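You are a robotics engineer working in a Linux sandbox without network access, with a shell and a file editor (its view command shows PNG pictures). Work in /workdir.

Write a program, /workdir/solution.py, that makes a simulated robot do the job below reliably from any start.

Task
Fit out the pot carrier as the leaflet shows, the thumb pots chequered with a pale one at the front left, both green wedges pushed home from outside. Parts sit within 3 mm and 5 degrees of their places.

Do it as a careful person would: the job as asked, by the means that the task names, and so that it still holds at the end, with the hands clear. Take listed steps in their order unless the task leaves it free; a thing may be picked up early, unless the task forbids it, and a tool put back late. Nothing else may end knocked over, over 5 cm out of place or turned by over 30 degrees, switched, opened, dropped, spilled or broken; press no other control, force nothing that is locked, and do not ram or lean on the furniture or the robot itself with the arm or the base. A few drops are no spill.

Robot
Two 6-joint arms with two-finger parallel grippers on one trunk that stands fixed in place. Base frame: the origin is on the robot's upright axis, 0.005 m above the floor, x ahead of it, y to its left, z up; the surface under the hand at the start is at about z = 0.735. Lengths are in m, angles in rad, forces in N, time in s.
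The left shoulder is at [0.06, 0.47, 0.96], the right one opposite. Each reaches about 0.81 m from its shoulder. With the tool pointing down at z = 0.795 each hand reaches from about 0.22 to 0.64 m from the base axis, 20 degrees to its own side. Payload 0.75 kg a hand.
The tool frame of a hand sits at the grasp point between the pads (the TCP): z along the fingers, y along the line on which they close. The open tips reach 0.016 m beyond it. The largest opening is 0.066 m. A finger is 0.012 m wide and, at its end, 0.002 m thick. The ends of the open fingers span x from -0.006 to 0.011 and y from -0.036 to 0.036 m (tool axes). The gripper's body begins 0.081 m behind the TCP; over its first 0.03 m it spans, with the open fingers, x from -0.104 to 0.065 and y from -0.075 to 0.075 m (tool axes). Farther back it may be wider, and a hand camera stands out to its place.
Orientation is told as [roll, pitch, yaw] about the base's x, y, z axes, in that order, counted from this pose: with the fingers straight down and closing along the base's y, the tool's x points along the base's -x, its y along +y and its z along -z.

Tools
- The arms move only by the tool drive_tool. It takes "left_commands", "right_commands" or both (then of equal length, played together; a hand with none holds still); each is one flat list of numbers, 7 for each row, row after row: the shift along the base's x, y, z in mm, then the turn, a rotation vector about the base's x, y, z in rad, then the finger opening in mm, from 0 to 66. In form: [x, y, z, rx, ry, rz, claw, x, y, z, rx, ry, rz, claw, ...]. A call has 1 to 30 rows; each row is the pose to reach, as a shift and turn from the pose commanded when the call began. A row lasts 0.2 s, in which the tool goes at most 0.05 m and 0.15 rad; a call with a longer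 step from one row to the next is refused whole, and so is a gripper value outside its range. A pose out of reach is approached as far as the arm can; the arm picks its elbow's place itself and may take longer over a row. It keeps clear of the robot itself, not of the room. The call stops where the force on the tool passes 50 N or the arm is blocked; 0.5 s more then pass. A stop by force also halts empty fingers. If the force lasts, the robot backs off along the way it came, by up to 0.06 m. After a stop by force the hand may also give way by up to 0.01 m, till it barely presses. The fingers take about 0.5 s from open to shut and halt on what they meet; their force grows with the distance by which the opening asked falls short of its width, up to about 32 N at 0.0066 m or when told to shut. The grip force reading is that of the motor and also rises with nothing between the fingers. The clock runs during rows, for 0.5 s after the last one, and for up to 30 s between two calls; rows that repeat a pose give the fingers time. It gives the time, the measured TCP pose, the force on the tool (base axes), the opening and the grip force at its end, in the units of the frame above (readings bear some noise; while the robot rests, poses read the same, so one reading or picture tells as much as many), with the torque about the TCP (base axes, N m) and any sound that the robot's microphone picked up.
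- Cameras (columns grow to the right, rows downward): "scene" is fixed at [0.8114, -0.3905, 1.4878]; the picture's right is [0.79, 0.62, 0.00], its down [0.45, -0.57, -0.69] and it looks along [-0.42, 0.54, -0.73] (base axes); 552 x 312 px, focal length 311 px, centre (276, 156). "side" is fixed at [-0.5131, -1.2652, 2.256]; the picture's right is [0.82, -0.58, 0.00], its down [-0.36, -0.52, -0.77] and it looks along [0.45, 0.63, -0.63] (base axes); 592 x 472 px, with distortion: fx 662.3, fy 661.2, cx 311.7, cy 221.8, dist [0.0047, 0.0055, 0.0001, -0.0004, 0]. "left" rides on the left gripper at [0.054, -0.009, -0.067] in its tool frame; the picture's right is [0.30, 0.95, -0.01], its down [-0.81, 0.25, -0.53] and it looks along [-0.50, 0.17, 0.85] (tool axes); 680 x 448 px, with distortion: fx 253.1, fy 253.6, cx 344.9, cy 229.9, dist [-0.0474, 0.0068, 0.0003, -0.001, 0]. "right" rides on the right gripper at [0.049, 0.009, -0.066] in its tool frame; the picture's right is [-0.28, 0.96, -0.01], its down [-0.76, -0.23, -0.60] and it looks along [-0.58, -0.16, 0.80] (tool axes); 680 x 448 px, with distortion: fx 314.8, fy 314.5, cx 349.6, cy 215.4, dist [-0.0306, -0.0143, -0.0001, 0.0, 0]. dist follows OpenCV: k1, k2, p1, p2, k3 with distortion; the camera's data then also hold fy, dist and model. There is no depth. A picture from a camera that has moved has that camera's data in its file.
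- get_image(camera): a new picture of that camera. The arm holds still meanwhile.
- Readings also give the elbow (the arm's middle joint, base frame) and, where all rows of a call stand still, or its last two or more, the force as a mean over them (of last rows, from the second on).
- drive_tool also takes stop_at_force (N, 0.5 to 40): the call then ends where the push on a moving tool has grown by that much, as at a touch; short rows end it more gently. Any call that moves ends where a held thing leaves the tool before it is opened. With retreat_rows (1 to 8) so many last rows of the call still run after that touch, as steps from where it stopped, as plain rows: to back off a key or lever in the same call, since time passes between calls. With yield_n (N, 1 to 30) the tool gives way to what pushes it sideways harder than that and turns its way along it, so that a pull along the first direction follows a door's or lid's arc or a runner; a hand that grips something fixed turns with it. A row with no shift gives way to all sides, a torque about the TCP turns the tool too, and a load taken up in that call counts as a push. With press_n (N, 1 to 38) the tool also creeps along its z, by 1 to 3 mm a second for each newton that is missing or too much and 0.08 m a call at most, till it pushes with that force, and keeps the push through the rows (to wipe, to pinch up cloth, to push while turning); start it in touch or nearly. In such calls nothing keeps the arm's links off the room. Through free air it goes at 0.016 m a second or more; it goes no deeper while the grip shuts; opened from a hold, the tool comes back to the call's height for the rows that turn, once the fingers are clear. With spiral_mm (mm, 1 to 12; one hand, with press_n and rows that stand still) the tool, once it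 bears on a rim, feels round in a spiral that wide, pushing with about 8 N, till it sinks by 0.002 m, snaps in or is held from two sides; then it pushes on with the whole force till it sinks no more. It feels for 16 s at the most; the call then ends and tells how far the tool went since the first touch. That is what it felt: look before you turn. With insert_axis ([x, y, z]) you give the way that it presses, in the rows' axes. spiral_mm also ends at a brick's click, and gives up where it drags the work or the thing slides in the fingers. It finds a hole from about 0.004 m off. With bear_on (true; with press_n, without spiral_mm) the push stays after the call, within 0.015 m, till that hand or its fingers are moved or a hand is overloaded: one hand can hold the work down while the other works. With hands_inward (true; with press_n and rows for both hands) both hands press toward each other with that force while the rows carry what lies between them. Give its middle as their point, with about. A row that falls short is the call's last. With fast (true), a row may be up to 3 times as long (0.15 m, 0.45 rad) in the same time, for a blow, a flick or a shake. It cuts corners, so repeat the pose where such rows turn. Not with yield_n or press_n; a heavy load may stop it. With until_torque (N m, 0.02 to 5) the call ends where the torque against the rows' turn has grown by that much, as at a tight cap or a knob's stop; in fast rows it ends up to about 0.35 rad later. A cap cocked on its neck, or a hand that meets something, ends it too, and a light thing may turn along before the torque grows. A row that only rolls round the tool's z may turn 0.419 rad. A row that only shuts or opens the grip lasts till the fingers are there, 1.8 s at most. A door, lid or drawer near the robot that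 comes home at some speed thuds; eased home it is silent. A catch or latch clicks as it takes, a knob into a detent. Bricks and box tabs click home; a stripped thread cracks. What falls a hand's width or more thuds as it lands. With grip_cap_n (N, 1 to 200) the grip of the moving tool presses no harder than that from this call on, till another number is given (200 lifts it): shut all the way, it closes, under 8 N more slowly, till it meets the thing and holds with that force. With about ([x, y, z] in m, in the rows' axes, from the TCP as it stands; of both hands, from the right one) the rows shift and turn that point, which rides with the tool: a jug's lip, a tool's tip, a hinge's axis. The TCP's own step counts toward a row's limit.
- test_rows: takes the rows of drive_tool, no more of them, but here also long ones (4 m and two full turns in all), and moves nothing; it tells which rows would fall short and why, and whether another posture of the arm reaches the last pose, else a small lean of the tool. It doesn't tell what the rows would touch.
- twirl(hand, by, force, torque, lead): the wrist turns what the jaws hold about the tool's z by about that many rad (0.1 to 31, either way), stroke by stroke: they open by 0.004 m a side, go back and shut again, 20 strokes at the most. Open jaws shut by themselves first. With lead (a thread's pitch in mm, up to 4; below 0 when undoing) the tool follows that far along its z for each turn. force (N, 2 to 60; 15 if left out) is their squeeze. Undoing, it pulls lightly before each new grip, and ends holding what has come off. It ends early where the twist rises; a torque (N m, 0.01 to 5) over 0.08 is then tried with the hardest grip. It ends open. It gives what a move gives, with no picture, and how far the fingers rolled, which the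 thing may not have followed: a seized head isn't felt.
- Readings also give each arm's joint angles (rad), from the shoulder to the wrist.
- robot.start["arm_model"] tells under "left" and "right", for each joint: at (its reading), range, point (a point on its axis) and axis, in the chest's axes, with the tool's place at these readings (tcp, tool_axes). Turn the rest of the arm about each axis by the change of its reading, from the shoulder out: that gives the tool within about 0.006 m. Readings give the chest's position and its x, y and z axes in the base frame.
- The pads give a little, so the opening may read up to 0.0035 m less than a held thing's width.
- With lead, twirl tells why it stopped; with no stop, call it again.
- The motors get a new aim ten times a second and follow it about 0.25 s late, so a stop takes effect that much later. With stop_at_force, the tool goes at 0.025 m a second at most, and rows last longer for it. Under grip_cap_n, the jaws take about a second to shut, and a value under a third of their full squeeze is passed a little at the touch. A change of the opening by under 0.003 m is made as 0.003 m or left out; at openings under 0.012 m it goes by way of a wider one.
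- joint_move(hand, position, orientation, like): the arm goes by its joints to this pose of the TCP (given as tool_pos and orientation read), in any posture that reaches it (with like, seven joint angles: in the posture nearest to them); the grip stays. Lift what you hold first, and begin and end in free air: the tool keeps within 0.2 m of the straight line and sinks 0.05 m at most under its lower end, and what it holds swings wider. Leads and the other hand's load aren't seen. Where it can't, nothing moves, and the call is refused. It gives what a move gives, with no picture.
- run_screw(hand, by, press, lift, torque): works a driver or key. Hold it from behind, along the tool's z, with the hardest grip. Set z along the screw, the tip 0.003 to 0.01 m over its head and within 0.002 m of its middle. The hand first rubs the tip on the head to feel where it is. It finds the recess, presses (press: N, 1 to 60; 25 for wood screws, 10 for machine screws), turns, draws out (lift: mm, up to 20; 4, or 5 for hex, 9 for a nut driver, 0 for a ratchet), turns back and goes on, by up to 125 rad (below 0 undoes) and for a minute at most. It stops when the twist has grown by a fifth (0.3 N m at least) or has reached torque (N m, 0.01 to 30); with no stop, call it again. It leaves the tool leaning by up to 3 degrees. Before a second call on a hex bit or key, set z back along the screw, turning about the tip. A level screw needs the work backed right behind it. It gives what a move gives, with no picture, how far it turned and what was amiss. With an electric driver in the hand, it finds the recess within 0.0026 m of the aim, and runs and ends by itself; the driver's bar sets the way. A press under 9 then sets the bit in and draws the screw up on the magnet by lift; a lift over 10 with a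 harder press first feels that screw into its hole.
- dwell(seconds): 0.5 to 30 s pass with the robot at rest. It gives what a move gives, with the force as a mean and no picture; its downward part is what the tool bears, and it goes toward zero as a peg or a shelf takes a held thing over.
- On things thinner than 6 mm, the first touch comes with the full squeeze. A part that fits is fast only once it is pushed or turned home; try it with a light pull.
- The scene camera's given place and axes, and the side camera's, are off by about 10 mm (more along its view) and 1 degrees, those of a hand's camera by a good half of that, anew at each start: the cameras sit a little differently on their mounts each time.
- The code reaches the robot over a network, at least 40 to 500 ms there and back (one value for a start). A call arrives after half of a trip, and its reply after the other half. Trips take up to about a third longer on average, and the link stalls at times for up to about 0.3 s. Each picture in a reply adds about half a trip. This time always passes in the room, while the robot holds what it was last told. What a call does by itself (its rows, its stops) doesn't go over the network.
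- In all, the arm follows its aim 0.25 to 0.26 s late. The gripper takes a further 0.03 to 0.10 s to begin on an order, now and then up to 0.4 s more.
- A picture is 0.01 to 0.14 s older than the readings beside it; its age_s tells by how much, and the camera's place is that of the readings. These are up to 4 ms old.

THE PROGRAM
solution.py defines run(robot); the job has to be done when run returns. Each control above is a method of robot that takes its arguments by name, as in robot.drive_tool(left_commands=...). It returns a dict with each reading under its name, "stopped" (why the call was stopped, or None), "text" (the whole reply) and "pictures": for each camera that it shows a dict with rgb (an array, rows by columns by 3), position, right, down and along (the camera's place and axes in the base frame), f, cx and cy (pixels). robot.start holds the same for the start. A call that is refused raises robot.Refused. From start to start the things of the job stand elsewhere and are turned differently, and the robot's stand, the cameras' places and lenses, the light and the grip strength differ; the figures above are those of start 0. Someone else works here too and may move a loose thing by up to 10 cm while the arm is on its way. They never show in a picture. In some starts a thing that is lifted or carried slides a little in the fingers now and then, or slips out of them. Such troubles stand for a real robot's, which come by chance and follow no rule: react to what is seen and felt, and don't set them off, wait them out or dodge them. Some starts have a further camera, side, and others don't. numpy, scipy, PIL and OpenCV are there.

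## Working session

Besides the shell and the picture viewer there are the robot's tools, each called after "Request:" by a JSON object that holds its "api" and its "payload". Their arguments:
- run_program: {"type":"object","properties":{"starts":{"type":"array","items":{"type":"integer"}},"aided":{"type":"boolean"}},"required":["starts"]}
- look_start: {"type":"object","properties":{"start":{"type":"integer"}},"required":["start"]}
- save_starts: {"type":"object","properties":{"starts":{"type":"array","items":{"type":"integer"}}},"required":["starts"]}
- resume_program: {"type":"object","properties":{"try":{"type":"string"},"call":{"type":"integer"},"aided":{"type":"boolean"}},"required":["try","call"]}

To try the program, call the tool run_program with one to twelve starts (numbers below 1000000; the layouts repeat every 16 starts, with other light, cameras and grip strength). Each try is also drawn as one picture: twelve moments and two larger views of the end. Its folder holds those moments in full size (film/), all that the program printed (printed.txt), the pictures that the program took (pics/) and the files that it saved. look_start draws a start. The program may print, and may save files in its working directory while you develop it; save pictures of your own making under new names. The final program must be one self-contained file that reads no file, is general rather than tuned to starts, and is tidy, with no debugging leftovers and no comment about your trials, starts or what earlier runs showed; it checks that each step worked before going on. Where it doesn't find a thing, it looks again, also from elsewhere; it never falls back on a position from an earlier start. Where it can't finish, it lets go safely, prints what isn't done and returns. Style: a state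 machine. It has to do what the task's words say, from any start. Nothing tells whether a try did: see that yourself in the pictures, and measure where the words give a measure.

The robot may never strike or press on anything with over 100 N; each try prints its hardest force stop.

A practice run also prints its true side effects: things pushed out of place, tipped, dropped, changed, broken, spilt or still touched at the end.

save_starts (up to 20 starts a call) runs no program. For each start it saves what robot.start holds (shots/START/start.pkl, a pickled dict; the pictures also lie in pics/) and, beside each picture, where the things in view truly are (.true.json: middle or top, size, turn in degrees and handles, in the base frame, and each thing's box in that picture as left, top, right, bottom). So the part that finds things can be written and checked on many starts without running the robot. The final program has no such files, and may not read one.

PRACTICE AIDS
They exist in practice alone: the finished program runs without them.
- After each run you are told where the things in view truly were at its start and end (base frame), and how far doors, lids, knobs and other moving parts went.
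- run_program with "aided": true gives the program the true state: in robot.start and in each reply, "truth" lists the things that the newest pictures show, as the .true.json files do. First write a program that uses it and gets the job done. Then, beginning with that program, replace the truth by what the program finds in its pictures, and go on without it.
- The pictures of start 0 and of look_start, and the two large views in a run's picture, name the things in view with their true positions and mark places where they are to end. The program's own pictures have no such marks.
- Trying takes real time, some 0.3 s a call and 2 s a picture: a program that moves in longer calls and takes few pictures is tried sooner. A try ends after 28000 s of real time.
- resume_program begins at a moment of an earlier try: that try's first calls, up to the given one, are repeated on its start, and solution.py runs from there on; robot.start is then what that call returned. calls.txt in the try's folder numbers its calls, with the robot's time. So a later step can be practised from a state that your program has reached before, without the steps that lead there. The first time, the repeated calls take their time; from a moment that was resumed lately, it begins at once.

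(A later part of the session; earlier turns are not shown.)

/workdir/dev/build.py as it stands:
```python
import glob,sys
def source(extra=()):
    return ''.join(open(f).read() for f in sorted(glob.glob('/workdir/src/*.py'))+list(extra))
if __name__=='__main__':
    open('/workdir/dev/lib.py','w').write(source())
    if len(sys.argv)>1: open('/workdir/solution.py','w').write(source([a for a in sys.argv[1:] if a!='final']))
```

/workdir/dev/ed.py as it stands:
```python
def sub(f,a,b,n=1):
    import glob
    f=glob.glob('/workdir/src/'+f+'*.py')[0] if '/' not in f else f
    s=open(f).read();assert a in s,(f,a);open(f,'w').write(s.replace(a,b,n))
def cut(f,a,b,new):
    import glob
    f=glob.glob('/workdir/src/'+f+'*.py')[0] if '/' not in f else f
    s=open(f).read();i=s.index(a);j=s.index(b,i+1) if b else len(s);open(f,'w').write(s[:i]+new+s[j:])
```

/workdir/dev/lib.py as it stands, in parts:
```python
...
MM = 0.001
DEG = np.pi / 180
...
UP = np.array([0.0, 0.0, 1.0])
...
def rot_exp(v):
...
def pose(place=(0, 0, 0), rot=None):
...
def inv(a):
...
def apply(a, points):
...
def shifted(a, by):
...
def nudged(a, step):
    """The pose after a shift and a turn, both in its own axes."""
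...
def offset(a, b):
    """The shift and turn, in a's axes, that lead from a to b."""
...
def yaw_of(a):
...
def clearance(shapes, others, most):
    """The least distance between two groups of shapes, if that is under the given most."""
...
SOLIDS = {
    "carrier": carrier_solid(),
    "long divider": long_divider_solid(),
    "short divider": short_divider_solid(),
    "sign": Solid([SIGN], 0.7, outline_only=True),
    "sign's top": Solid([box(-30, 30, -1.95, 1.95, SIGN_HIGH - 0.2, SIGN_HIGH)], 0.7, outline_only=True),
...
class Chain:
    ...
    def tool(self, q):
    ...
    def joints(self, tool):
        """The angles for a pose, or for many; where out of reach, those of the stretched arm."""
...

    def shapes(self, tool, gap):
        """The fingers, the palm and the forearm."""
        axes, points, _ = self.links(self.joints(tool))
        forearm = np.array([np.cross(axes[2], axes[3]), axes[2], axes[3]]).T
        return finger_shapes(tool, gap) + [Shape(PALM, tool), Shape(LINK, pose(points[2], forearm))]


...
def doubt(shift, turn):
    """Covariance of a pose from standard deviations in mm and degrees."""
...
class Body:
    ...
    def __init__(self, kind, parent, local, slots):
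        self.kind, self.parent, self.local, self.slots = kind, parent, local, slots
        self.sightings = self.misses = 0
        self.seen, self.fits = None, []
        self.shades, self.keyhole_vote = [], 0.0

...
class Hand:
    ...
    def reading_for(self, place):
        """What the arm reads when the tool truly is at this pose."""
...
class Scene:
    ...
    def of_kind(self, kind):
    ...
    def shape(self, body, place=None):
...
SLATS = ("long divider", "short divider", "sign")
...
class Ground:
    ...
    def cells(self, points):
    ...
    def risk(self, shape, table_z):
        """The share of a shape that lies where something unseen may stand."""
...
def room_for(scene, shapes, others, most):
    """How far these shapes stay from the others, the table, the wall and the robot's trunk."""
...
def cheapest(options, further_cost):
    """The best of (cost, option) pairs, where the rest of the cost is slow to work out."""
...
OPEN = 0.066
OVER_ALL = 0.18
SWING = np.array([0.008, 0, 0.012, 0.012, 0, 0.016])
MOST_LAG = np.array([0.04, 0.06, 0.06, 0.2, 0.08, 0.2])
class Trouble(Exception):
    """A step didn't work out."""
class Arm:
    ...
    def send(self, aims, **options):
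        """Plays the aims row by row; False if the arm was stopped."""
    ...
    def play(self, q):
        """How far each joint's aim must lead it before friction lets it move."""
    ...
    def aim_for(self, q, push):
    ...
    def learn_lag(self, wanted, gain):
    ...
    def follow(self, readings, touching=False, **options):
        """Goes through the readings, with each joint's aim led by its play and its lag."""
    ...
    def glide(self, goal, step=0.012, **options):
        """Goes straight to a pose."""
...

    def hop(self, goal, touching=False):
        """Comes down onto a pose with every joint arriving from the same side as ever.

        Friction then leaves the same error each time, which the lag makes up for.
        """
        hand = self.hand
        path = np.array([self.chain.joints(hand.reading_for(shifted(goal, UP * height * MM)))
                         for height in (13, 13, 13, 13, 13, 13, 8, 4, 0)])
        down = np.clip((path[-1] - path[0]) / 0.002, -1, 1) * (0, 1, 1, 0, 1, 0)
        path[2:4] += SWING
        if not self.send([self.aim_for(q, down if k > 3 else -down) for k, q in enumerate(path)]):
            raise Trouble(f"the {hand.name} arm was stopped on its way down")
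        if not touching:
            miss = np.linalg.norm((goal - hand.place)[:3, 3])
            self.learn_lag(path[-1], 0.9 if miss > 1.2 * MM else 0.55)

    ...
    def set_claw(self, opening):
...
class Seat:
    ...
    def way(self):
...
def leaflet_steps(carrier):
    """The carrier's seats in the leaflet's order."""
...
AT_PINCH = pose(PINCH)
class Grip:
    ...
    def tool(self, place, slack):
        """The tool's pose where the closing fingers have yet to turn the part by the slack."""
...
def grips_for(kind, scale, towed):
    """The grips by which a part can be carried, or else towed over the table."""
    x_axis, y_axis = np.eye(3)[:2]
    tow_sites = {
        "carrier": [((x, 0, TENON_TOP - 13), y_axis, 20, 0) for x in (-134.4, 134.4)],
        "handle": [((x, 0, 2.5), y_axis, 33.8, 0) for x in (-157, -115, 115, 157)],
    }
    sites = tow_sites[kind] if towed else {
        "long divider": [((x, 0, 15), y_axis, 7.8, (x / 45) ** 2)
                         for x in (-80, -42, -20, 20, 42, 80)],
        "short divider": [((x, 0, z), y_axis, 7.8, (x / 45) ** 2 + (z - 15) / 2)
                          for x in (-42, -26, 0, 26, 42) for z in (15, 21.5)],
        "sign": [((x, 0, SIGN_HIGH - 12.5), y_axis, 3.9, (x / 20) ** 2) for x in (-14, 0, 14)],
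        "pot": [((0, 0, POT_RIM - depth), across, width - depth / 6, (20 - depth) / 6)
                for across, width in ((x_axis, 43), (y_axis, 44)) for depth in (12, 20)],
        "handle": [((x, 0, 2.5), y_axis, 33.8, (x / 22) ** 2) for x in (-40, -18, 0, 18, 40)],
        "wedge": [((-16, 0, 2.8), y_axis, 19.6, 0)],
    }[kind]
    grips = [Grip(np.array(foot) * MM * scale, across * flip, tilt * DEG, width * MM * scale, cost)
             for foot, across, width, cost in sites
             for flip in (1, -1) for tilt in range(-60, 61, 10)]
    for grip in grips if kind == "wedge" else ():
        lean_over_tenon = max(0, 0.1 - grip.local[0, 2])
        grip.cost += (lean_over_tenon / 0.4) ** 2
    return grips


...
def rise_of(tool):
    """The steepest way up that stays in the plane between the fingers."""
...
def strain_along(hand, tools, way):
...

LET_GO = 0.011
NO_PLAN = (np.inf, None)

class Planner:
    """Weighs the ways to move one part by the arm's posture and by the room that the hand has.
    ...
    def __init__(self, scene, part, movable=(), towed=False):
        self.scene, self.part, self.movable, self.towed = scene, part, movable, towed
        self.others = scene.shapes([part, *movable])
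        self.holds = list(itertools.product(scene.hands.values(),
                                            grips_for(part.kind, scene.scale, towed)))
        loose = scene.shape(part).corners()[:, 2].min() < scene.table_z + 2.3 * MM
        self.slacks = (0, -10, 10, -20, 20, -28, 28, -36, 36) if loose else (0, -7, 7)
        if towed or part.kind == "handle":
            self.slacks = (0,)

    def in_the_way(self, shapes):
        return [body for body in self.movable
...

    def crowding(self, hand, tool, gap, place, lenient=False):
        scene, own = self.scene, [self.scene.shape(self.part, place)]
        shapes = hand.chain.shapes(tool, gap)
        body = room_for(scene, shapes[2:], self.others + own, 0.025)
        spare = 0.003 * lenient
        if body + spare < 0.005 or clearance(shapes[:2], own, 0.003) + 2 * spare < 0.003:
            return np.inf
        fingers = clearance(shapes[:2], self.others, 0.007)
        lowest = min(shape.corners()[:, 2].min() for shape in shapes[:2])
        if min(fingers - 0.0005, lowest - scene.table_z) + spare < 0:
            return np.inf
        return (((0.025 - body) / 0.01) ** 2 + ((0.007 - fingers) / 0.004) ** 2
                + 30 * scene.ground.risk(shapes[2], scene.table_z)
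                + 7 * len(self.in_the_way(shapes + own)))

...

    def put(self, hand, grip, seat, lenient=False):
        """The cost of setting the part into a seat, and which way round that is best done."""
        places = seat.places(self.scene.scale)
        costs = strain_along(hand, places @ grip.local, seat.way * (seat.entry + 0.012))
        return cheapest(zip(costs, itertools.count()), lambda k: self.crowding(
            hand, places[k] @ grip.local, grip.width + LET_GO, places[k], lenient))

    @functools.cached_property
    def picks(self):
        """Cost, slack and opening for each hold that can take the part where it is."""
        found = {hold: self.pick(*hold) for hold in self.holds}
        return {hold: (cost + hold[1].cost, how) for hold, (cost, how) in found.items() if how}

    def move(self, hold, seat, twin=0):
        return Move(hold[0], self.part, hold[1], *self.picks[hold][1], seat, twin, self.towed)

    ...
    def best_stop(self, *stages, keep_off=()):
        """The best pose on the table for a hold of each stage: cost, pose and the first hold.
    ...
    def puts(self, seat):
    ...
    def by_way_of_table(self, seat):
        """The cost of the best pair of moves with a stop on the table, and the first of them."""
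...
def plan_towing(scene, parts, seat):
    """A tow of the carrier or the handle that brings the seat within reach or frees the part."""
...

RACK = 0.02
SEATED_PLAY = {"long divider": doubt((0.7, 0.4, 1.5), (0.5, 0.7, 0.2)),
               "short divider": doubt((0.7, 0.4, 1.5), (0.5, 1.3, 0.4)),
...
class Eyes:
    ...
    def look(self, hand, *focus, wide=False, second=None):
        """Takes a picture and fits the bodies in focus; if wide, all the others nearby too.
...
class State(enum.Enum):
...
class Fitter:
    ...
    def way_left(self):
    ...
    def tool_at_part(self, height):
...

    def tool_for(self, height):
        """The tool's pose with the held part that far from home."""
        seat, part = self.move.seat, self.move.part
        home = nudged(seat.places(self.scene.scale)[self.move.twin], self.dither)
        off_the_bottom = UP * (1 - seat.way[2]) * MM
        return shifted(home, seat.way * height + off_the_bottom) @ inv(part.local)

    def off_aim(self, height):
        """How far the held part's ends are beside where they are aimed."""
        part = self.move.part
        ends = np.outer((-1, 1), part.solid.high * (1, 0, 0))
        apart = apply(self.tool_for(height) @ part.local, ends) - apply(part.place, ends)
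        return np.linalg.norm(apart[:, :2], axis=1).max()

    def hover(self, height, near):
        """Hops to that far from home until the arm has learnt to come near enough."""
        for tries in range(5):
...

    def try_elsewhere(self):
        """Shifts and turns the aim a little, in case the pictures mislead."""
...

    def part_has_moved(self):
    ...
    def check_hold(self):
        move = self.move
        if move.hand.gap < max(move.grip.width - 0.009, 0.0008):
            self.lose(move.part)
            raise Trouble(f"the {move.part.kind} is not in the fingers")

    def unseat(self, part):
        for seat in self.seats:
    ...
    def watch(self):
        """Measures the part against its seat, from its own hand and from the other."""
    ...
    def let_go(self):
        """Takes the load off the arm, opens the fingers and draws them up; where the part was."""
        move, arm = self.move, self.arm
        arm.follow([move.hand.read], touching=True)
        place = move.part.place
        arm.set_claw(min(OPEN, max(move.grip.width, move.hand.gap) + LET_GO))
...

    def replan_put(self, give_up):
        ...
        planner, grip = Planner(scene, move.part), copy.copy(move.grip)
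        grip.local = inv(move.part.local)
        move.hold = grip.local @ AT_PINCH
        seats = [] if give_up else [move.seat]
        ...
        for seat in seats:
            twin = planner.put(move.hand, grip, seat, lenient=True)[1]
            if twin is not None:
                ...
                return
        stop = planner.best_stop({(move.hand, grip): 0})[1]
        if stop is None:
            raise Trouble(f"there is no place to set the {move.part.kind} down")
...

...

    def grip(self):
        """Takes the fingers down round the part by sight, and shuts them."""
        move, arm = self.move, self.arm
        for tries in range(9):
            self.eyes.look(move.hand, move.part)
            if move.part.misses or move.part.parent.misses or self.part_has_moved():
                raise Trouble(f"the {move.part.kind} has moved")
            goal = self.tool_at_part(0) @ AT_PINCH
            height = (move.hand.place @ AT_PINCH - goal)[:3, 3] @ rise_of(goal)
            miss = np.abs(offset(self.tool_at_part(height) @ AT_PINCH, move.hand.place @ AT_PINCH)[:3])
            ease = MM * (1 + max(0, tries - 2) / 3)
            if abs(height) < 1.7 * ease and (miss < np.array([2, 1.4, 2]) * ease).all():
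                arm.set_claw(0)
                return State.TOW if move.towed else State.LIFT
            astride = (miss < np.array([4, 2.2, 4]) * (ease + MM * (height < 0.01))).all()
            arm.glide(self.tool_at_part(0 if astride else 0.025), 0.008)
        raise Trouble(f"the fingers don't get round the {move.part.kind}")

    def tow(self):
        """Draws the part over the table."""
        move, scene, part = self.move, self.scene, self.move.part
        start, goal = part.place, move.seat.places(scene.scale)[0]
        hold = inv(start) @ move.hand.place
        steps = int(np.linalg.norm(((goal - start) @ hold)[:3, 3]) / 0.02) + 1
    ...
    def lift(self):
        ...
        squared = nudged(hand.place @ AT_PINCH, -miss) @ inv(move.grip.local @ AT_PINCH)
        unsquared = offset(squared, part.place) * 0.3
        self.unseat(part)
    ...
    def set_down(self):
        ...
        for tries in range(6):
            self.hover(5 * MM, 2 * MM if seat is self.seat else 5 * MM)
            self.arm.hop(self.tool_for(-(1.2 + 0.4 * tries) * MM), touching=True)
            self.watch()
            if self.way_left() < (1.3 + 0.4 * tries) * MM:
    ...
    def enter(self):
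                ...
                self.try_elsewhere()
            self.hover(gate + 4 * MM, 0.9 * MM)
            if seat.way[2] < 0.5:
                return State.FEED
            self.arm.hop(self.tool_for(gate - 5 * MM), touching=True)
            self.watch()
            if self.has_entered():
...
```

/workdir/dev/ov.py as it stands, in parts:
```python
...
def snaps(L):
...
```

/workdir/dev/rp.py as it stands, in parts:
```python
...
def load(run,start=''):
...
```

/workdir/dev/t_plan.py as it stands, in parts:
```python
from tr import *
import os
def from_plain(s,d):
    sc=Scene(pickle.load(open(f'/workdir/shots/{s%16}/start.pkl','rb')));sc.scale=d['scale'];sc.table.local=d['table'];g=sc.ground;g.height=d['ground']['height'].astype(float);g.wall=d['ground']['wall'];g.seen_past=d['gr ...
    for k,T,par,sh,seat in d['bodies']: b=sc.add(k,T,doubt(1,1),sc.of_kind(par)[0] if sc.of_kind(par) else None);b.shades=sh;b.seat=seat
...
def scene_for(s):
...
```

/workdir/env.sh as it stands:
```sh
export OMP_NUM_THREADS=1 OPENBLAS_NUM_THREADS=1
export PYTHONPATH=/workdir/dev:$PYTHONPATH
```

Request:
{"api": "run_program", "payload": {"starts": [37,34], "aided": true}}

```text
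start 37: the program ran to its end; ended at 434 s after 223 calls; force stops 0; side effects: none; picture: runs/017_start37/film.png
truly, at the start (base frame, m): pot carrier middle [0.515, 0.149, 0.824], turned -98.0 degrees; long divider middle [0.512, 0.335, 0.765], turned -6.0 degrees; black sign middle [0.355, 0.418, 0.778], turned -96.0 degrees; short divider middle [0.609, 0.156, 0.761], turned -98.0 degrees; short divider middle [0.698, 0.359, 0.761], turned -115.0 degrees; short divider middle [0.546, 0.512, 0.761], turned 166.0 degrees; pale thumb pot middle [0.324, -0.107, 0.78], turned -98.0 degrees; dark thumb pot middle [0.572, -0.104, 0.78], turned -74.0 degrees; dark thumb pot middle [0.388, -0.176, 0.78], turned 62.0 degrees; pale thumb pot middle [0.4, -0.092, 0.78], turned -104.0 degrees; pale thumb pot middle [0.498, -0.059, 0.78], turned -127.0 degrees; dark thumb pot middle [0.504, -0.19, 0.78], turned -83.0 degrees; dark thumb pot middle [0.58, -0.208, 0.78], turned -123.0 degrees; pale thumb pot middle [0.398, -0.268, 0.78], turned -107.0 degrees; carrier handle middle [0.403, 0.132, 0.752], turned -95.0 degrees; locking wedge middle [0.319, 0.183, 0.75], turned -106.0 degrees
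truly, at the end (base frame, m): pot carrier middle [0.515, 0.149, 0.824], turned -98.0 degrees; long divider middle [0.512, 0.335, 0.765], turned -6.0 degrees; black sign middle [0.355, 0.418, 0.778], turned -96.0 degrees; short divider middle [0.609, 0.156, 0.761], turned -98.0 degrees; short divider middle [0.698, 0.359, 0.761], turned -115.0 degrees; short divider middle [0.546, 0.512, 0.761], turned 166.0 degrees; pale thumb pot middle [0.324, -0.107, 0.78], turned -98.0 degrees; dark thumb pot middle [0.572, -0.104, 0.78], turned -74.0 degrees; dark thumb pot middle [0.388, -0.176, 0.78], turned 62.0 degrees; pale thumb pot middle [0.4, -0.092, 0.78], turned -104.0 degrees; pale thumb pot middle [0.498, -0.059, 0.78], turned -127.0 degrees; dark thumb pot middle [0.504, -0.19, 0.78], turned -83.0 degrees; dark thumb pot middle [0.58, -0.208, 0.78], turned -123.0 degrees; pale thumb pot middle [0.398, -0.268, 0.78], turned -107.0 degrees; carrier handle middle [0.403, 0.132, 0.752], turned -95.0 degrees; locking wedge middle [0.319, 0.183, 0.75], turned -106.0 degrees
0 [0.7 1.1 1.  1.6 2.3 2.2]
1 [0.6 0.7 1.5 1.9 3.1 1.9] [0.8 0.4 1.5 2.  2.8 2.1]
2 [0.5 0.9 0.9 1.6 2.  2.2]
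3 [0.5 0.8 1.5 1.2 3.6 2.3]
4 [0.8 0.6 2.5 0.6 3.8 0.6] [0.5 0.5 1.2 0.5 2.2 0.8]
5 [0.9 0.8 2.6 0.7 4.1 0.8]
6 [1.2 1.1 3.6 0.5 6.  0.3]
calls 223 wall 223 robot 223 cpu 2

start 34: the program ran to its end; ended at 432 s after 223 calls; force stops 0; side effects: none; picture: runs/017_start34/film.png
truly, at the start (base frame, m): pot carrier middle [0.471, 0.221, 0.825], turned -118.0 degrees; long divider middle [0.45, 0.425, 0.767], turned -7.0 degrees; black sign middle [0.294, 0.512, 0.78], turned -97.0 degrees; short divider middle [0.393, 0.476, 0.766], turned 176.0 degrees; short divider middle [0.615, 0.488, 0.763], turned -145.0 degrees; short divider middle [0.381, 0.587, 0.763], turned 114.0 degrees; pale thumb pot middle [0.554, -0.124, 0.782], turned -104.0 degrees; dark thumb pot middle [0.244, -0.094, 0.782], turned -140.0 degrees; dark thumb pot middle [0.347, -0.032, 0.782], turned -96.0 degrees; pale thumb pot middle [0.327, -0.11, 0.782], turned 168.0 degrees; pale thumb pot middle [0.409, -0.037, 0.782], turned -98.0 degrees; dark thumb pot middle [0.351, 0.036, 0.782], turned -110.0 degrees; dark thumb pot middle [0.246, 0.006, 0.782], turned -74.0 degrees; pale thumb pot middle [0.517, 0.051, 0.782], turned -83.0 degrees; carrier handle middle [0.325, 0.226, 0.754], turned -99.0 degrees; locking wedge middle [0.267, 0.285, 0.753], turned -94.0 degrees
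truly, at the end (base frame, m): pot carrier middle [0.471, 0.221, 0.825], turned -118.0 degrees; long divider middle [0.45, 0.425, 0.767], turned -7.0 degrees; black sign middle [0.294, 0.512, 0.78], turned -97.0 degrees; short divider middle [0.393, 0.476, 0.766], turned 176.0 degrees; short divider middle [0.615, 0.488, 0.763], turned -145.0 degrees; short divider middle [0.381, 0.587, 0.763], turned 114.0 degrees; pale thumb pot middle [0.554, -0.124, 0.782], turned -104.0 degrees; dark thumb pot middle [0.244, -0.094, 0.782], turned -140.0 degrees; dark thumb pot middle [0.347, -0.032, 0.782], turned -96.0 degrees; pale thumb pot middle [0.327, -0.11, 0.782], turned 168.0 degrees; pale thumb pot middle [0.409, -0.037, 0.782], turned -98.0 degrees; dark thumb pot middle [0.351, 0.036, 0.782], turned -110.0 degrees; dark thumb pot middle [0.246, 0.006, 0.782], turned -74.0 degrees; pale thumb pot middle [0.517, 0.051, 0.782], turned -83.0 degrees; carrier handle middle [0.325, 0.226, 0.754], turned -99.0 degrees; locking wedge middle [0.267, 0.285, 0.753], turned -94.0 degrees
0 [0.5 0.6 0.5 2.2 2.  2.2]
1 [0.6 0.6 1.  2.5 3.3 2.4] [0.5 0.6 1.3 2.9 4.2 2.5]
2 [0.5 0.8 0.9 1.9 1.9 2.4]
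3 [0.4 0.7 0.5 1.8 1.7 2.3]
4 [0.5 0.6 2.3 0.5 4.1 0.5] [0.6 0.5 1.5 0.7 3.  0.8]
5 [0.7 0.9 1.7 0.5 2.8 0.9]
6 [0.8 0.8 2.6 0.9 4.5 0.6]
calls 223 wall 228 robot 227 cpu 2
```

```bash
cd /workdir && . env.sh
cd dev && python3 tv.py 13 37 67 160 | cut -c1-120
```

```text
67 l lol88,r91 [-.4 .2 -.1|-.0 -.0 -.1] car 518.8 150.9 -98.4
67 CHOOSE
67 PICK middle short left at [.544 .516 .744] x -26 tilt 10 slack -10 open 34
71 l sh99/316 tool[24.0 22.7 -161.4|-.4 -1.0 .0]
72 GRIP
73 l sh100 tool[6.9 1.3 -32.2|-.3 -.3 .2]
75 l sh98 tool[1.3 .2 -.1|-.2 .0 .4]
76 LIFT
78 l sh94/356 [26.8 -367.5 31.3|-15.9 1.0 -6.5] in[-.6 .6 .2|-5.4 .2 -.7] gap 7.0
78 CARRY
81 l sh99/330 [1.1 -1.1 173.7|1.5 .6 .5] in[-1.6 .7 .8|-5.5 .3 -.7]
85 l shl98/331,r72/241 [-5.1 2.7 50.7|-.2 -.1 .1]
88 moved sh [ .3 -.1 1.4] [.1 .6 . ]
88 l shr84/236,l96/335 [-1.6 1.4 48.7|.1 .6 -.2] in[-.5 .7 -.3|-5.7 .2 -.8]
88 ENTER
91 l shl98/240,r77/233 [-.4 1.6 34.2|.0 -.2 .0]
94 l shl98/241,r71/232 [-1.4 1.5 33.8|.2 .3 -.3]
97 l shl97/240,r71/235 [2.0 -1.6 37.5|-.1 -.4 .4]
100 l shl98/240,r74/237 [-.7 -1.2 36.0|-.2 -.4 -.2]
103 moved sh [.3 . .7] [ . -. .]
103 l shr78/230,l98/244 [.6 1.1 31.9|-.0 -.4 .0]
106 moved sh [-.4 . .6] [.1 .3 . ]
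106 l shr81/233,l96/330 [.3 -.6 36.3|.0 .0 .3]
109 moved sh [-. . .5] [.1 .4 . ]
109 l shr79/232,l96/240 [.8 1.5 35.1|-.1 -.1 -.1]
112 moved sh [-.4 -. .9] [.1 1. .1]
112 l shr75/231,l82/264 [-.6 -.6 34.4|.0 .7 .1] in[.3 .7 -.6|-5.8 -1.0 -.7]
115 moved ca [.7 2.2 .1] [-. -. .3]
115 moved sh [-.4 .1 -.3] [.1 .4 . ]
115 l shr71/232,l99/240 [-1.6 1.7 31.7|-.0 -.1 -.9] in[-.3 .7 -.3|-5.8 -1.3 -.5] car 521.3 149.5 -97.9
118 moved sh [-.2 .1 .5] [.1 .7 .1]
118 l shr78/234,l99/330 [1.3 .2 34.7|-.3 .4 -.2] in[-.2 .8 -.4|-6.0 -1.9 -.5]
121 l shl99/229,r71/235 [-.9 -.7 35.2|.0 -.2 -.3]
124 l shl100/229,r69/233 [.5 -.9 32.0|-.1 -.1 -.8]
127 l shl98/230,r69/234 [-1.4 1.0 36.5|.1 -.1 .2]
130 l shl100/230,r70/233 [.1 1.2 34.2|.0 -.1 .5]
133 l shl98/229,r74/236 [-2.2 -1.2 35.9|-.1 -.3 .2]
136 l shl99/229,r71/235 [-2.2 1.5 34.2|-.1 .1 .3]
139 moved ca [ .4 1. -.2] [-. -. .1]
139 moved sh [-.1 . .9] [.1 .8 .1]
139 l shr75/233,l94/265 [.7 .7 32.3|-.0 .2 -.1] in[.2 .7 -.6|-5.8 -2.8 -.6] car 522.5 148.7 -97.7
142 l shl100/241,r72/233 [.3 -.2 34.6|.1 -.3 -.2]
145 moved sh [-.7 . .7] [. 2.5 .3]
145 l shr80/224,l97/281 [.2 .7 31.9|-.2 1.4 -.3] in[.6 .7 -1.1|-5.8 -4.8 -.5]
148 moved sh [-.4 .1 .3] [ .1 -.3 -. ]
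148 l shr76/231,l100/333 [.4 .4 36.4|-.2 -.7 -.1] in[-.1 .7 -.9|-5.9 -4.5 -.5]
151 moved ca [ .9 1.8 -.2] [-. -. .3]
151 l shl99/230,r74/229 [.9 1.5 32.5|.0 -.3 -1.0] car 524.7 147.5 -97.4
154 l shl99/231,r72/233 [.4 -1.4 34.4|-.1 -.2 .0]
157 l shl98/232,r71/231 [.4 -1.0 35.0|.3 -.0 .2]
160 moved ca [ .6 1.6 -.2] [-. -. .2]
160 moved sh [-.4 . -1.3] [. 1.8 .1]
160 l shl100/232,r73/229 [-.2 -.1 32.1|.1 .8 -.4] in[.3 .7 -.8|-5.7 -6.1 -.6] car 526.2 146.5 -97.1
160 TROUBLE the short won't go in
160 RECOVER
```

```bash
cd /workdir && . env.sh && cd dev && python3 ov.py 13 37 159,160,160p 3 3 short && python3 - <<'E'
from ov import *
L=rp.load(13,37);S=snaps(L)
for e in L:
    if e['n'] in (78,81,141,159):
        s=S[e['n']];H=s['hands']['left'][0];T=min([b[1] for b in s['bodies'] if b[0][:2]=='sh'],key=lambda T:np.linalg.norm((T-H)[:3,3]))
        t=min([t for t in e['truth'] if t['name']=='short divider'],key=lambda t:np.linalg.norm(t['centre']-H[:3,3]))
        print(apply(T,SOLIDS['short divider'].middle*s['scale']).round(4),t)
E
```

```text
[0.5459 0.5183 0.7989] {'name': 'short divider', 'centre': [0.547, 0.514, 0.801], 'size': [0.123, 0.008, 0.03], 'yaw': 165.0, 'tilt': 11, 'foot_top_z': [0.785, 0.816]}
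[0.5198 0.1496 0.9412] {'name': 'short divider', 'centre': [0.523, 0.147, 0.944], 'size': [0.123, 0.008, 0.03], 'yaw': -8.0, 'tilt': 7, 'foot_top_z': [0.928, 0.959]}
[0.5227 0.1485 0.8019] {'name': 'short divider', 'centre': [0.525, 0.146, 0.804], 'size': [0.123, 0.008, 0.03], 'yaw': -8.0, 'tilt': 6, 'foot_top_z': [0.787, 0.82]}
[0.5259 0.1464 0.7994] {'name': 'short divider', 'centre': [0.528, 0.144, 0.801], 'size': [0.123, 0.008, 0.03], 'yaw': -7.0, 'tilt': 6, 'foot_top_z': [0.785, 0.817]}
```

```bash
cd /workdir && . env.sh && cd dev && cat > e1.py <<'E'
from ed import *
# --- arm
cut('f_','    def hop(self','    def shapes(self','''    def hop(self, goal):
        """Comes down onto a pose with every joint arriving from the same side as ever.

        Friction then leaves much the same error each time, which the lag makes up for.
        """
        hand, heights = self.hand, np.array([13, 13, 13, 13, 13, 10, 7, 3, 0]) * MM
        path = np.array([self.chain.joints(hand.reading_for(shifted(goal, UP * height)))
                         for height in heights])
        down = np.clip((path[-1] - path[0]) / 0.002, -1, 1) * (0, 1, 1, 0, 1, 0)
        path[2:] += np.outer(heights[2:] / heights[0], SWING)
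        if not self.send([self.aim_for(q, down if k > 3 else -down) for k, q in enumerate(path)]):
            raise Trouble(f"the {hand.name} arm was stopped on its way down")
        miss = np.linalg.norm((goal - hand.place)[:3, 3])
        self.learn_lag(path[-1], np.interp(miss / MM, (1.5, 4), (0.35, 0.9)))

    def dip(self, depth):
        """Goes on straight down after a hop, with the waist eased so that friction holds it."""
        arm = self.hand.read[:3, 3] - self.chain.shoulder
        ease = np.cross(UP, arm) * 0.6 * self.play(self.hand.q)[0]
        if not self.send([shifted(self.aim, ease - UP * depth * share) for share in (0.6, 1)]):
            raise Trouble(f"the {self.hand.name} arm was stopped on its way down")

''')
# --- planner
sub('g_',"""             for flip in (1, -1) for tilt in range(-60, 61, 10)]""","""             for flip in (1, -1) for tilt in (-55, 55, *range(-60, 61, 10))]""")
sub('g_',"""        if towed or part.kind == "handle":
            self.slacks = (0,)
""","""        if towed or part.kind == "handle":
            self.slacks = (0,)
        self.spare = 0.003 * isinstance(part.parent, Hand)
""")
cut('g_','    def crowding(self','    @functools.cached_property','''    def crowding(self, hand, tool, gap, place):
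        scene, spare, own = self.scene, self.spare, [self.scene.shape(self.part, place)]
        shapes = hand.chain.shapes(tool, gap)
        body = room_for(scene, shapes[2:], self.others + own, 0.025)
        if body + spare < 0.005 or (not spare and clearance(shapes[:2], own, 0.003) < 0.003):
            return np.inf
        fingers = clearance(shapes[:2], self.others, 0.007)
        corners = np.concatenate([shape.corners() for shape in shapes[:2]]) - UP * scene.table_z
        if min(fingers - 0.0005, corners[:, 2].min()) + spare < 0:
            return np.inf
        on_rack = corners[:, 2] < np.minimum(RACK, scene.ground.height[scene.ground.cells(corners)])
        return (((0.025 - body) / 0.01) ** 2 + ((0.007 - fingers) / 0.004) ** 2
                + 30 * scene.ground.risk(shapes[2], scene.table_z) + 0.25 * on_rack.sum()
                + 7 * len(self.in_the_way(shapes + own)))

    def pick(self, hand, grip):
        """The cost of taking the part where it is, with the best slack and opening."""
        options, place = [], self.part.place
        for slack in np.array(self.slacks) * DEG:
            cost = strain_along(hand, grip.tool(place, slack), UP * 0.01) + abs(slack) / (6 * DEG)
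            cost += (slack / (14 * DEG)) ** 2 * (self.part.kind == "pot")
            options += [(cost + extra, (slack, min(OPEN, grip.width + 2 * margin * MM)))
                        for margin, extra in ((13, 0), (9, 0.2), (5.5, 0.8), (3.8, 2.5))]
        return cheapest(options, lambda o: self.crowding(hand, grip.tool(place, o[0]), o[1], place))

    def put(self, hand, grip, seat):
        """The cost of setting the part into a seat, and which way round that is best done."""
        places = seat.places(self.scene.scale)
        costs = strain_along(hand, places @ grip.local, seat.way * (seat.entry + 0.012))
        return cheapest(zip(costs, itertools.count()), lambda k: self.crowding(
            hand, places[k] @ grip.local, grip.width + LET_GO, places[k]))

    def distrust(self, hand, grip):
        """A cost for holds like those with which this part has given trouble."""
        ways = [offset(failed.local, grip.local) / np.repeat((0.015, 0.3), 3)
                for its_hand, failed in self.part.failed_holds if its_hand is hand]
        return sum(3 * np.exp(-way @ way) for way in ways)

''')
sub('g_',"""        return {hold: (cost + hold[1].cost, how) for hold, (cost, how) in found.items() if how}""",
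"""        return {hold: (cost + hold[1].cost + self.distrust(*hold), how)
                for hold, (cost, how) in found.items() if how}""")
sub('d_',"self.shades, self.keyhole_vote = [], 0.0","self.shades, self.keyhole_vote, self.failed_holds = [], 0.0, []")
sub('h_',"RACK = 0.02\n","")
sub('g_',"LET_GO = 0.011\n","LET_GO, RACK = 0.011, 0.018\n")
# --- job
cut('i_','    def tool_for(self','    def off_aim','''    def tool_for(self, height):
        """The tool's pose with the held part that far from home; a wedge keeps its head up."""
        seat, part = self.move.seat, self.move.part
        home = nudged(seat.places(self.scene.scale)[self.move.twin], self.dither)
        early = np.clip(height / 0.026, 0, 1)
        off_the_bottom = UP * (1 - seat.way[2]) * (1 + 0.9 * early) * MM
        return pose(home[:3, 3] + seat.way * height + off_the_bottom,
                    rot_exp(np.cross(seat.way, UP) * early * 2 * DEG) @ home[:3, :3]) @ inv(part.local)

''')
cut('i_','    def hover(self','    def try_elsewhere','''    def is_lined_up(self, height, near):
        too_high = (self.move.hand.place - self.tool_for(height))[2, 3]
        return max(self.off_aim(height), abs(too_high) / (1 + 1.5 * self.move.seat.way[2])) < near

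    def hover(self, height, near):
        """Hops to that far from home until the part is seen to have come near enough."""
        for tries in range(14):
            self.arm.hop(self.tool_for(height))
            if self.is_lined_up(height, near) or tries % 5 == 4:
                self.watch()
                if self.is_lined_up(height, 1.25 * near):
                    return
            near *= 1.1
        raise Trouble(f"the arm doesn't hold the {self.move.part.kind} steady")

''')
sub('i_',"""        \"\"\"Takes the load off the arm, opens the fingers and draws them up; where the part was.\"\"\"
        move, arm = self.move, self.arm
        arm.follow([move.hand.read], touching=True)
""","""        \"\"\"Takes any load off the arm, opens the fingers and draws them up; where the part was.\"\"\"
        move, arm = self.move, self.arm
        if move.seat.tight or move.towed:
            arm.follow([move.hand.read], touching=True)
""")
sub('i_',"""        grip.local = inv(move.part.local)
""","""        grip.local, grip.width = inv(move.part.local), max(grip.width, move.hand.gap)
""")
sub('i_',"planner.put(move.hand, grip, seat, lenient=True)","planner.put(move.hand, grip, seat)")
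sub('i_',"""        stop = planner.best_stop({(move.hand, grip): 0})[1]
""","""        now = {(move.hand, grip): 0}
        then = [planner.puts(self.seat)] if self.seat and self.seat.kind == move.part.kind else []
        stop = planner.best_stop(now, *then)[1] or planner.best_stop(now)[1]
""")
cut('i_','    def grip(self):','    def tow(self)','''    def grip(self):
        """Takes the fingers down round the part by sight, and shuts them."""
        move, arm, reached = self.move, self.arm, []
        for tries in range(9):
            self.eyes.look(move.hand, move.part)
            if move.part.misses or move.part.parent.misses or self.part_has_moved():
                raise Trouble(f"the {move.part.kind} has moved")
            goal = self.tool_at_part(0) @ AT_PINCH
            height = (move.hand.place @ AT_PINCH - goal)[:3, 3] @ rise_of(goal)
            miss = np.abs(offset(self.tool_at_part(height) @ AT_PINCH, move.hand.place @ AT_PINCH)[:3])
            held_up = len(reached) > 2 and min(reached[-2:]) > 1.7 * MM and height > 0.7 * reached[-2]
            ease = MM * (1 + max(held_up, (tries - 2) / 3))
            if abs(height) < 1.7 * ease and (miss < np.array([2, 1.4, 2]) * ease).all():
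                arm.set_claw(0)
                return State.TOW if move.towed else State.LIFT
            if held_up:
                break
            astride = (miss < np.array([4, 2.2, 4]) * (ease + MM * (height < 0.01))).all()
            reached = reached + [height] if astride else []
            arm.glide(self.tool_at_part(0 if astride else 0.025), 0.008)
        raise Trouble(f"the fingers don't get round the {move.part.kind}")

''')
sub('i_',"unsquared = offset(squared, part.place) * 0.3","unsquared = offset(squared, part.place) * 0.4 * (part.kind not in SLATS)")
sub('i_',"""            self.hover(5 * MM, 2 * MM if seat is self.seat else 5 * MM)
            self.arm.hop(self.tool_for(-(1.2 + 0.4 * tries) * MM), touching=True)
""","""            self.hover(5 * MM, 0.8 * MM if seat is self.seat else 3 * MM)
            self.arm.dip(self.way_left() + (0.8 + 0.5 * tries) * MM)
""")
sub('i_',"""            self.hover(gate + 4 * MM, 0.9 * MM)
""","""            self.hover(gate + 4 * MM, 0.55 * MM)
""")
sub('i_',"""            self.arm.hop(self.tool_for(gate - 5 * MM), touching=True)
""","""            self.arm.dip(self.way_left() - gate + 4.5 * MM)
""")
sub('i_',"""        move = self.move
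        if self.holding:
            move.troubles += 1
""","""        move = self.move
        if move:
            move.part.failed_holds.append((move.hand, move.grip))
        if self.holding:
            move.troubles += 1
""")
E
python3 e1.py; cd ..; python3 dev/build.py; cd dev; cat dry.py; ls ../scenes; (python3 t_plan.py 0 1 2 3 4 5 6 7 & python3 t_plan.py 8 9 10 11 12 13 14 15; wait) 2>&1 | cut -c1-330
```

```text
# dry run with an ideal robot (no pictures rendered)
import sys,pickle,os;sys.path.insert(0,'/workdir');os.chdir('/tmp')
import solution as S,numpy as np
class Fake:
    Refused=RuntimeError
    def __init__(s,n):
        s.start=pickle.load(open(f'/workdir/shots/{n}/start.pkl','rb'));s.T={h:S.read_pose(s.start,h) for h in S.HANDS};s.m={h:S.inv(s.T[h])@S.told_camera(s.start['pictures'][h]) for h in S.HANDS}
    def drive_tool(s,**kw):
        r={'stopped':None,'text':''}
        for h in S.HANDS:
            if h+'_commands' in kw:
                w=np.array(kw[h+'_commands'][-7:]);s.T[h]=S.pose(s.T[h][:3,3]+w[:3]/1000,S.rot_exp(w[3:6])@s.T[h][:3,:3]);print(h[0],len(kw[h+'_commands'])//7,s.T[h][:3,3].round(2),end='; ')
            r.update({h+'_tool_pos':s.T[h][:3,3],h+'_orientation':S.Rotation.from_matrix(s.T[h][:3,:3]@S.DOWN).as_euler('xyz'),h+'_finger_gap':.066})
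        return r
    def get_image(s,camera):
        C=s.T[camera]@s.m[camera];return {'pictures':{camera:{**s.start['pictures'][camera],'position':C[:3,3],'right':C[:3,0],'down':C[:3,1],'along':C[:3,2]}}}
S.FRICTION=True
S.run(Fake(int(sys.argv[1])))
scene1.pkl
scene10.pkl
scene11.pkl
scene13.pkl
scene14.pkl
scene15.pkl
scene2.pkl
scene3.pkl
scene5.pkl
scene6.pkl
scene7.pkl
scene8.pkl
Traceback (most recent call last):
  File "/workdir/dev/t_plan.py", line 30, in <module>
    c,m=plan_move(sc,parts,seat)
        ~~~~~~~~~^^^^^^^^^^^^^^^
  File "/workdir/dev/lib.py", line 1967, in plan_move
    best = best_of([best, plan(scene, parts, seat)])
                          ~~~~^^^^^^^^^^^^^^^^^^^^
  File "/workdir/dev/lib.py", line 1893, in plan_transfer
    best = best_of(planner.direct(seat) for planner in planners)
  File "/workdir/dev/lib.py", line 1888, in best_of
    return min(plans, key=lambda plan: plan[0], default=NO_PLAN)
  File "/workdir/dev/lib.py", line 1893, in <genexpr>
    best = best_of(planner.direct(seat) for planner in planners)
                   ~~~~~~~~~~~~~~^^^^^^
  File "/workdir/dev/lib.py", line 1826, in direct
    options = [(cost, hold) for hold, (cost, _) in self.picks.items()]
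                                                   ^^^^^^^^^^
  File "/workdir/dev/lib.py", line 1817, in picks
    return {hold: (cost + hold[1].cost + self.distrust(*hold), how)
                                         ~~~~~~~~~~~~~^^^^^^^
  File "/workdir/dev/lib.py", line 1810, in distrust
    for its_hand, failed in self.part.failed_holds if its_hand is hand]
                            ^^^^^^^^^^^^^^^^^^^^^^
AttributeError: 'Body' object has no attribute 'failed_holds'
# 0 47s  lo:L0/0 sh:L1/10 sh:L3/20 sh:L4/30s10 si:L0/20 L1/20 L5/30 L5/30s10 R3/0>L0/20 R7/0>L4/20 R4/20>L1/0 R5/20>L2/0 R7/30>L4/20 ha:L4/0 we:L2/-10 we:?L7/-30
Traceback (most recent call last):
  File "/workdir/dev/t_plan.py", line 30, in <module>
    c,m=plan_move(sc,parts,seat)
        ~~~~~~~~~^^^^^^^^^^^^^^^
  File "/workdir/dev/lib.py", line 1967, in plan_move
    best = best_of([best, plan(scene, parts, seat)])
                          ~~~~^^^^^^^^^^^^^^^^^^^^
  File "/workdir/dev/lib.py", line 1893, in plan_transfer
    best = best_of(planner.direct(seat) for planner in planners)
  File "/workdir/dev/lib.py", line 1888, in best_of
    return min(plans, key=lambda plan: plan[0], default=NO_PLAN)
  File "/workdir/dev/lib.py", line 1893, in <genexpr>
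    best = best_of(planner.direct(seat) for planner in planners)
                   ~~~~~~~~~~~~~~^^^^^^
  File "/workdir/dev/lib.py", line 1826, in direct
    options = [(cost, hold) for hold, (cost, _) in self.picks.items()]
                                                   ^^^^^^^^^^
  File "/workdir/dev/lib.py", line 1817, in picks
    return {hold: (cost + hold[1].cost + self.distrust(*hold), how)
                                         ~~~~~~~~~~~~~^^^^^^^
  File "/workdir/dev/lib.py", line 1810, in distrust
    for its_hand, failed in self.part.failed_holds if its_hand is hand]
                            ^^^^^^^^^^^^^^^^^^^^^^
AttributeError: 'Body' object has no attribute 'failed_holds'
```

```bash
cd /workdir && . env.sh && cd dev && python3 - <<'E'
from ed import *
sub('f_',"SWING = np.array([0.008, 0, 0.012, 0.012, 0, 0.016])","SWING = np.array([0.007, 0, 0.008, 0.008, 0, 0.012])")
sub('./t_plan.py',"import os\n","import os\nBody.failed_holds=[]\n")
E
cd ..; python3 dev/build.py; cd dev; (python3 t_plan.py 1 2 3 4 5 6 7 & python3 t_plan.py 8 9 10 11 12 13 14 15; wait) 2>&1 | cut -c1-330; python3 t_one.py 13 33 609; python3 t_one.py 13 33 643
```

```text
# 1 48s  lo:L1/10 sh:L1/10 sh:L7/20s10 sh:L3/30 si:L1/30 R5/20>L0/20 R5/20>L1/20 R6/30>L1/10 *R42/40>R36/60s36>L9/40 L8/10 L4/20 R7/0>L4/20 R8/30>L4/30 ha:L2/10 we:L2/30 we:L12/0>R8/50
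# 8 56s  lo:L0/0 sh:L0/0 sh:L7/20 sh:L7/20s10 si:L0/20 L0/20 L2/30 R3/0>L0/10 R4/20>L0/20 R7/0>L4/20 L3/10 R5/10>L2/0 R9/30>L4/20 ha:L8/20 we:L2/0 we:L6/10>R2/30
# 2 45s  lo:L0/0 sh:L0/0 sh:L9/20 sh:L6/20 si:L0/0 L2/20 L2/20 L3/20 R4/20>L1/20 L4/20 L1/0 L2/10 L4/20 ha:L0/0 we:L2/0 we:L3/-10
# 9 62s  lo:L1/20 sh:L0/10 sh:L3/20 sh:L2/30 si:L0/0 L2/55 R4/0>L1/20 R5/30>L0/30 *L11/0[-0.  6.]>R5/20>L2/20 L4/20 L6/20 R7/10>L4/10 R17/50s20>L4/20 ha:L5/10 we:L2/0 we:?L7/-30
# 3 49s  lo:L0/0 sh:L0/10 sh:L7/20>L4/20 sh:L10/10s10 si:L0/30 L0/20 L1/10 R3/0>L0/0 R4/20>L0/20 L3/20 L3/20 L5/20 R6/0>L3/20 ha:L0/0 we:L4/-20 we:L2/10
# 10 57s  lo:L0/0 sh:L1/0 sh:L11/10s10>L3/20 sh:L9/0s20>L1/30 si:L0/20 L4/20 R4/0>L0/20 R3/0>L0/20 R7/30>L2/20 L4/20 R4/10>L1/0 L6/40 R5/50 ha:L0/10 we:L2/0 we:R6/0>R3/40
# 4 68s  lo:L3/0s10 sh:L1/10 sh:L5/20 sh:L6/20 si:L0/10 R3/0>L0/20 R4/20>L1/20 R5/20>L1/10 NONE(9) *L13/0[-0.  3.]>L6/20 R4/0>L1/0 R6/0>L4/20 R7/20>L4/30 ha:L1/10 we:L2/10 we:?L9/-40
# 11 43s  lo:L2/0 sh:L0/0 sh:L7/30 sh:L5/20s10 si:L1/10s7 L6/20 L2/20 R4/0>L0/0 R7/40>L1/20 L4/20 L1/0 L2/0 R7/30>L3/20 ha:L2/0 we:L2/10 we:L5/-10
# 12 36s  lo:L5/0s7 sh:L0/0 sh:L1/30 sh:L5/30s20 si:L0/20 L3/20 L1/20 L2/30 R4/0>L1/20 L4/20 L5/30 R4/30>L1/0 R10/60s10 ha:L1/0 we:L3/10 we:?L5/-20
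# 5 66s  lo:L2/0 sh:L3/0s10 sh:L8/20s10 sh:*L10/0[-1.  0.]>L6/30 si:L0/10 L1/20 L4/30 R3/0>L0/20 R5/20>L2/20 R7/0>L4/20 R4/0>L1/0 R6/10>L3/20 R7/20>L3/20 ha:L5/10 we:?L5/-10 we:?L10/-10>R3/40
# 13 41s  lo:L3/0 sh:L0/0 sh:L2/20 sh:L2/30 si:L0/20 L3/10 L1/20 R4/10>L0/20 R4/20>L0/20 L4/20 L7/30 R4/20>L1/0 R8/40>L4/20 ha:L2/0 we:L2/10 we:L5/-20
# 6 40s  lo:L6/20>L0/20 sh:L1/10 sh:L3/30 sh:L5/20>L1/30 si:L0/0 L4/30 R4/20>L1/20 R4/10>L0/30 R9/10>L6/30 L7/20 L6/40 R8/20>L5/30 R15/60s10>L6/40 ha:L1/20 we:L2/0 we:*L16/0[-3.  8.]>L7/-30
# 14 40s  lo:L0/0 sh:L0/0 sh:L4/20 sh:L6/20s20 si:L0/20 L1/20 L5/20 L5/40 R4/20>L1/20 L5/20 L1/0 L6/40 R23/50s28>L4/20 ha:L0/0 we:L2/10 we:L11/0>L8/-40
# 7 51s  lo:L3/0s7 sh:L0/0 sh:L4/20 sh:L3/30 si:L0/20 L4/30 R4/20>L0/0 R5/20>L1/20 R5/20>L1/20 L5/20 L3/0 L3/10 R8/40>L4/20 ha:L11/20 we:L2/10 we:L6/-30
# 15 53s  lo:L0/0 sh:L1/10 sh:L5/20 sh:L5/20s10 si:L0/20 L1/20 R3/0>L0/10 R4/20>L1/20 R5/30>L1/20 L5/20 R6/0>L3/0 R6/10>L3/0 R6/40 ha:L1/0 we:L2/0 we:R5/10
pale pot 4 at the back 36.1 5.9s
  pot right table False [ 0.  0. 54.] [ 0.82  0.   -0.57] [-135.  333.   -0.   -0.   -1.  -50.]
pale pot 4 at the back 9.5 1.4s
  pot left pale pot 4 at the back False [ 0.  0. 54.] [-0.64  0.   -0.77] [ 226. -255.    8.    0.    0.  -30.]
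pale pot 4 at the back 26.4 4.4s
  pot right table False [ 0.  0. 54.] [ 0.82  0.   -0.57] [-301.  202.   -0.   -1.   -1.  535.]
pale pot 4 at the back 9.5 1.4s
  pot left pale pot 4 at the back False [ 0.  0. 54.] [-0.64  0.   -0.77] [ 226. -255.    8.    0.    0.  -31.]
```

```bash
cd /workdir && . env.sh && cd dev && python3 t_one.py 13 36 638; python3 - <<'E'
from t_plan import *
sc=scene_for(4);C=sc.of_kind('carrier')[0];print(C.place[:3,3],yaw_of(C.place)/DEG,sc.scale)
for seat in leaflet_steps(C):
    parts=[b for b in sc.of_kind(seat.kind) if b.parent is not C and (seat.pale is None or seat.pale==(np.median(b.shades)>.5))]
    if seat.name=='pale pot 4 at the back': break
    p=min(parts,key=lambda b:b.place[0,3]);sc.put(p,C,seat.places(sc.scale)[0],doubt(1,1))
P=Planner(sc,parts[0]);print(parts[0].place[:3,3],sorted(np.round(list(P.puts(seat).values()),1))[:5],sorted(round(c,1) for c,_ in P.picks.values()))
print(P.by_way_of_table(seat)[0],plan_towing(sc,parts,seat)[0])
E
```

```text
[0.55530095 0.15351906 0.73906489] -109.0 0.9576372315035799
[ 0.62       -0.016       0.73906489] [np.float64(inf), np.float64(inf), np.float64(inf), np.float64(inf), np.float64(inf)] [np.float64(8.1), np.float64(8.4), np.float64(9.4), np.float64(10.4), np.float64(10.8), np.float64(10.9), np.float64(11.0), np.float64(12.5), np.float64(13.0)]
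inf infTraceback (most recent call last):
  File "/workdir/dev/t_one.py", line 11, in <module>
    t=time.time();c,m=plan_move(sc,parts,seat);print(seat.name,round(c,1),'%.1fs'%(time.time()-t))
                      ~~~~~~~~~^^^^^^^^^^^^^^^
  File "/workdir/dev/lib.py", line 1967, in plan_move
    best = best_of([best, plan(scene, parts, seat)])
                          ~~~~^^^^^^^^^^^^^^^^^^^^
  File "/workdir/dev/lib.py", line 1895, in plan_transfer
    easiest = min(planners, key=lambda planner: best_of(planner.picks.values())[0])
ValueError: min() iterable argument is empty
```

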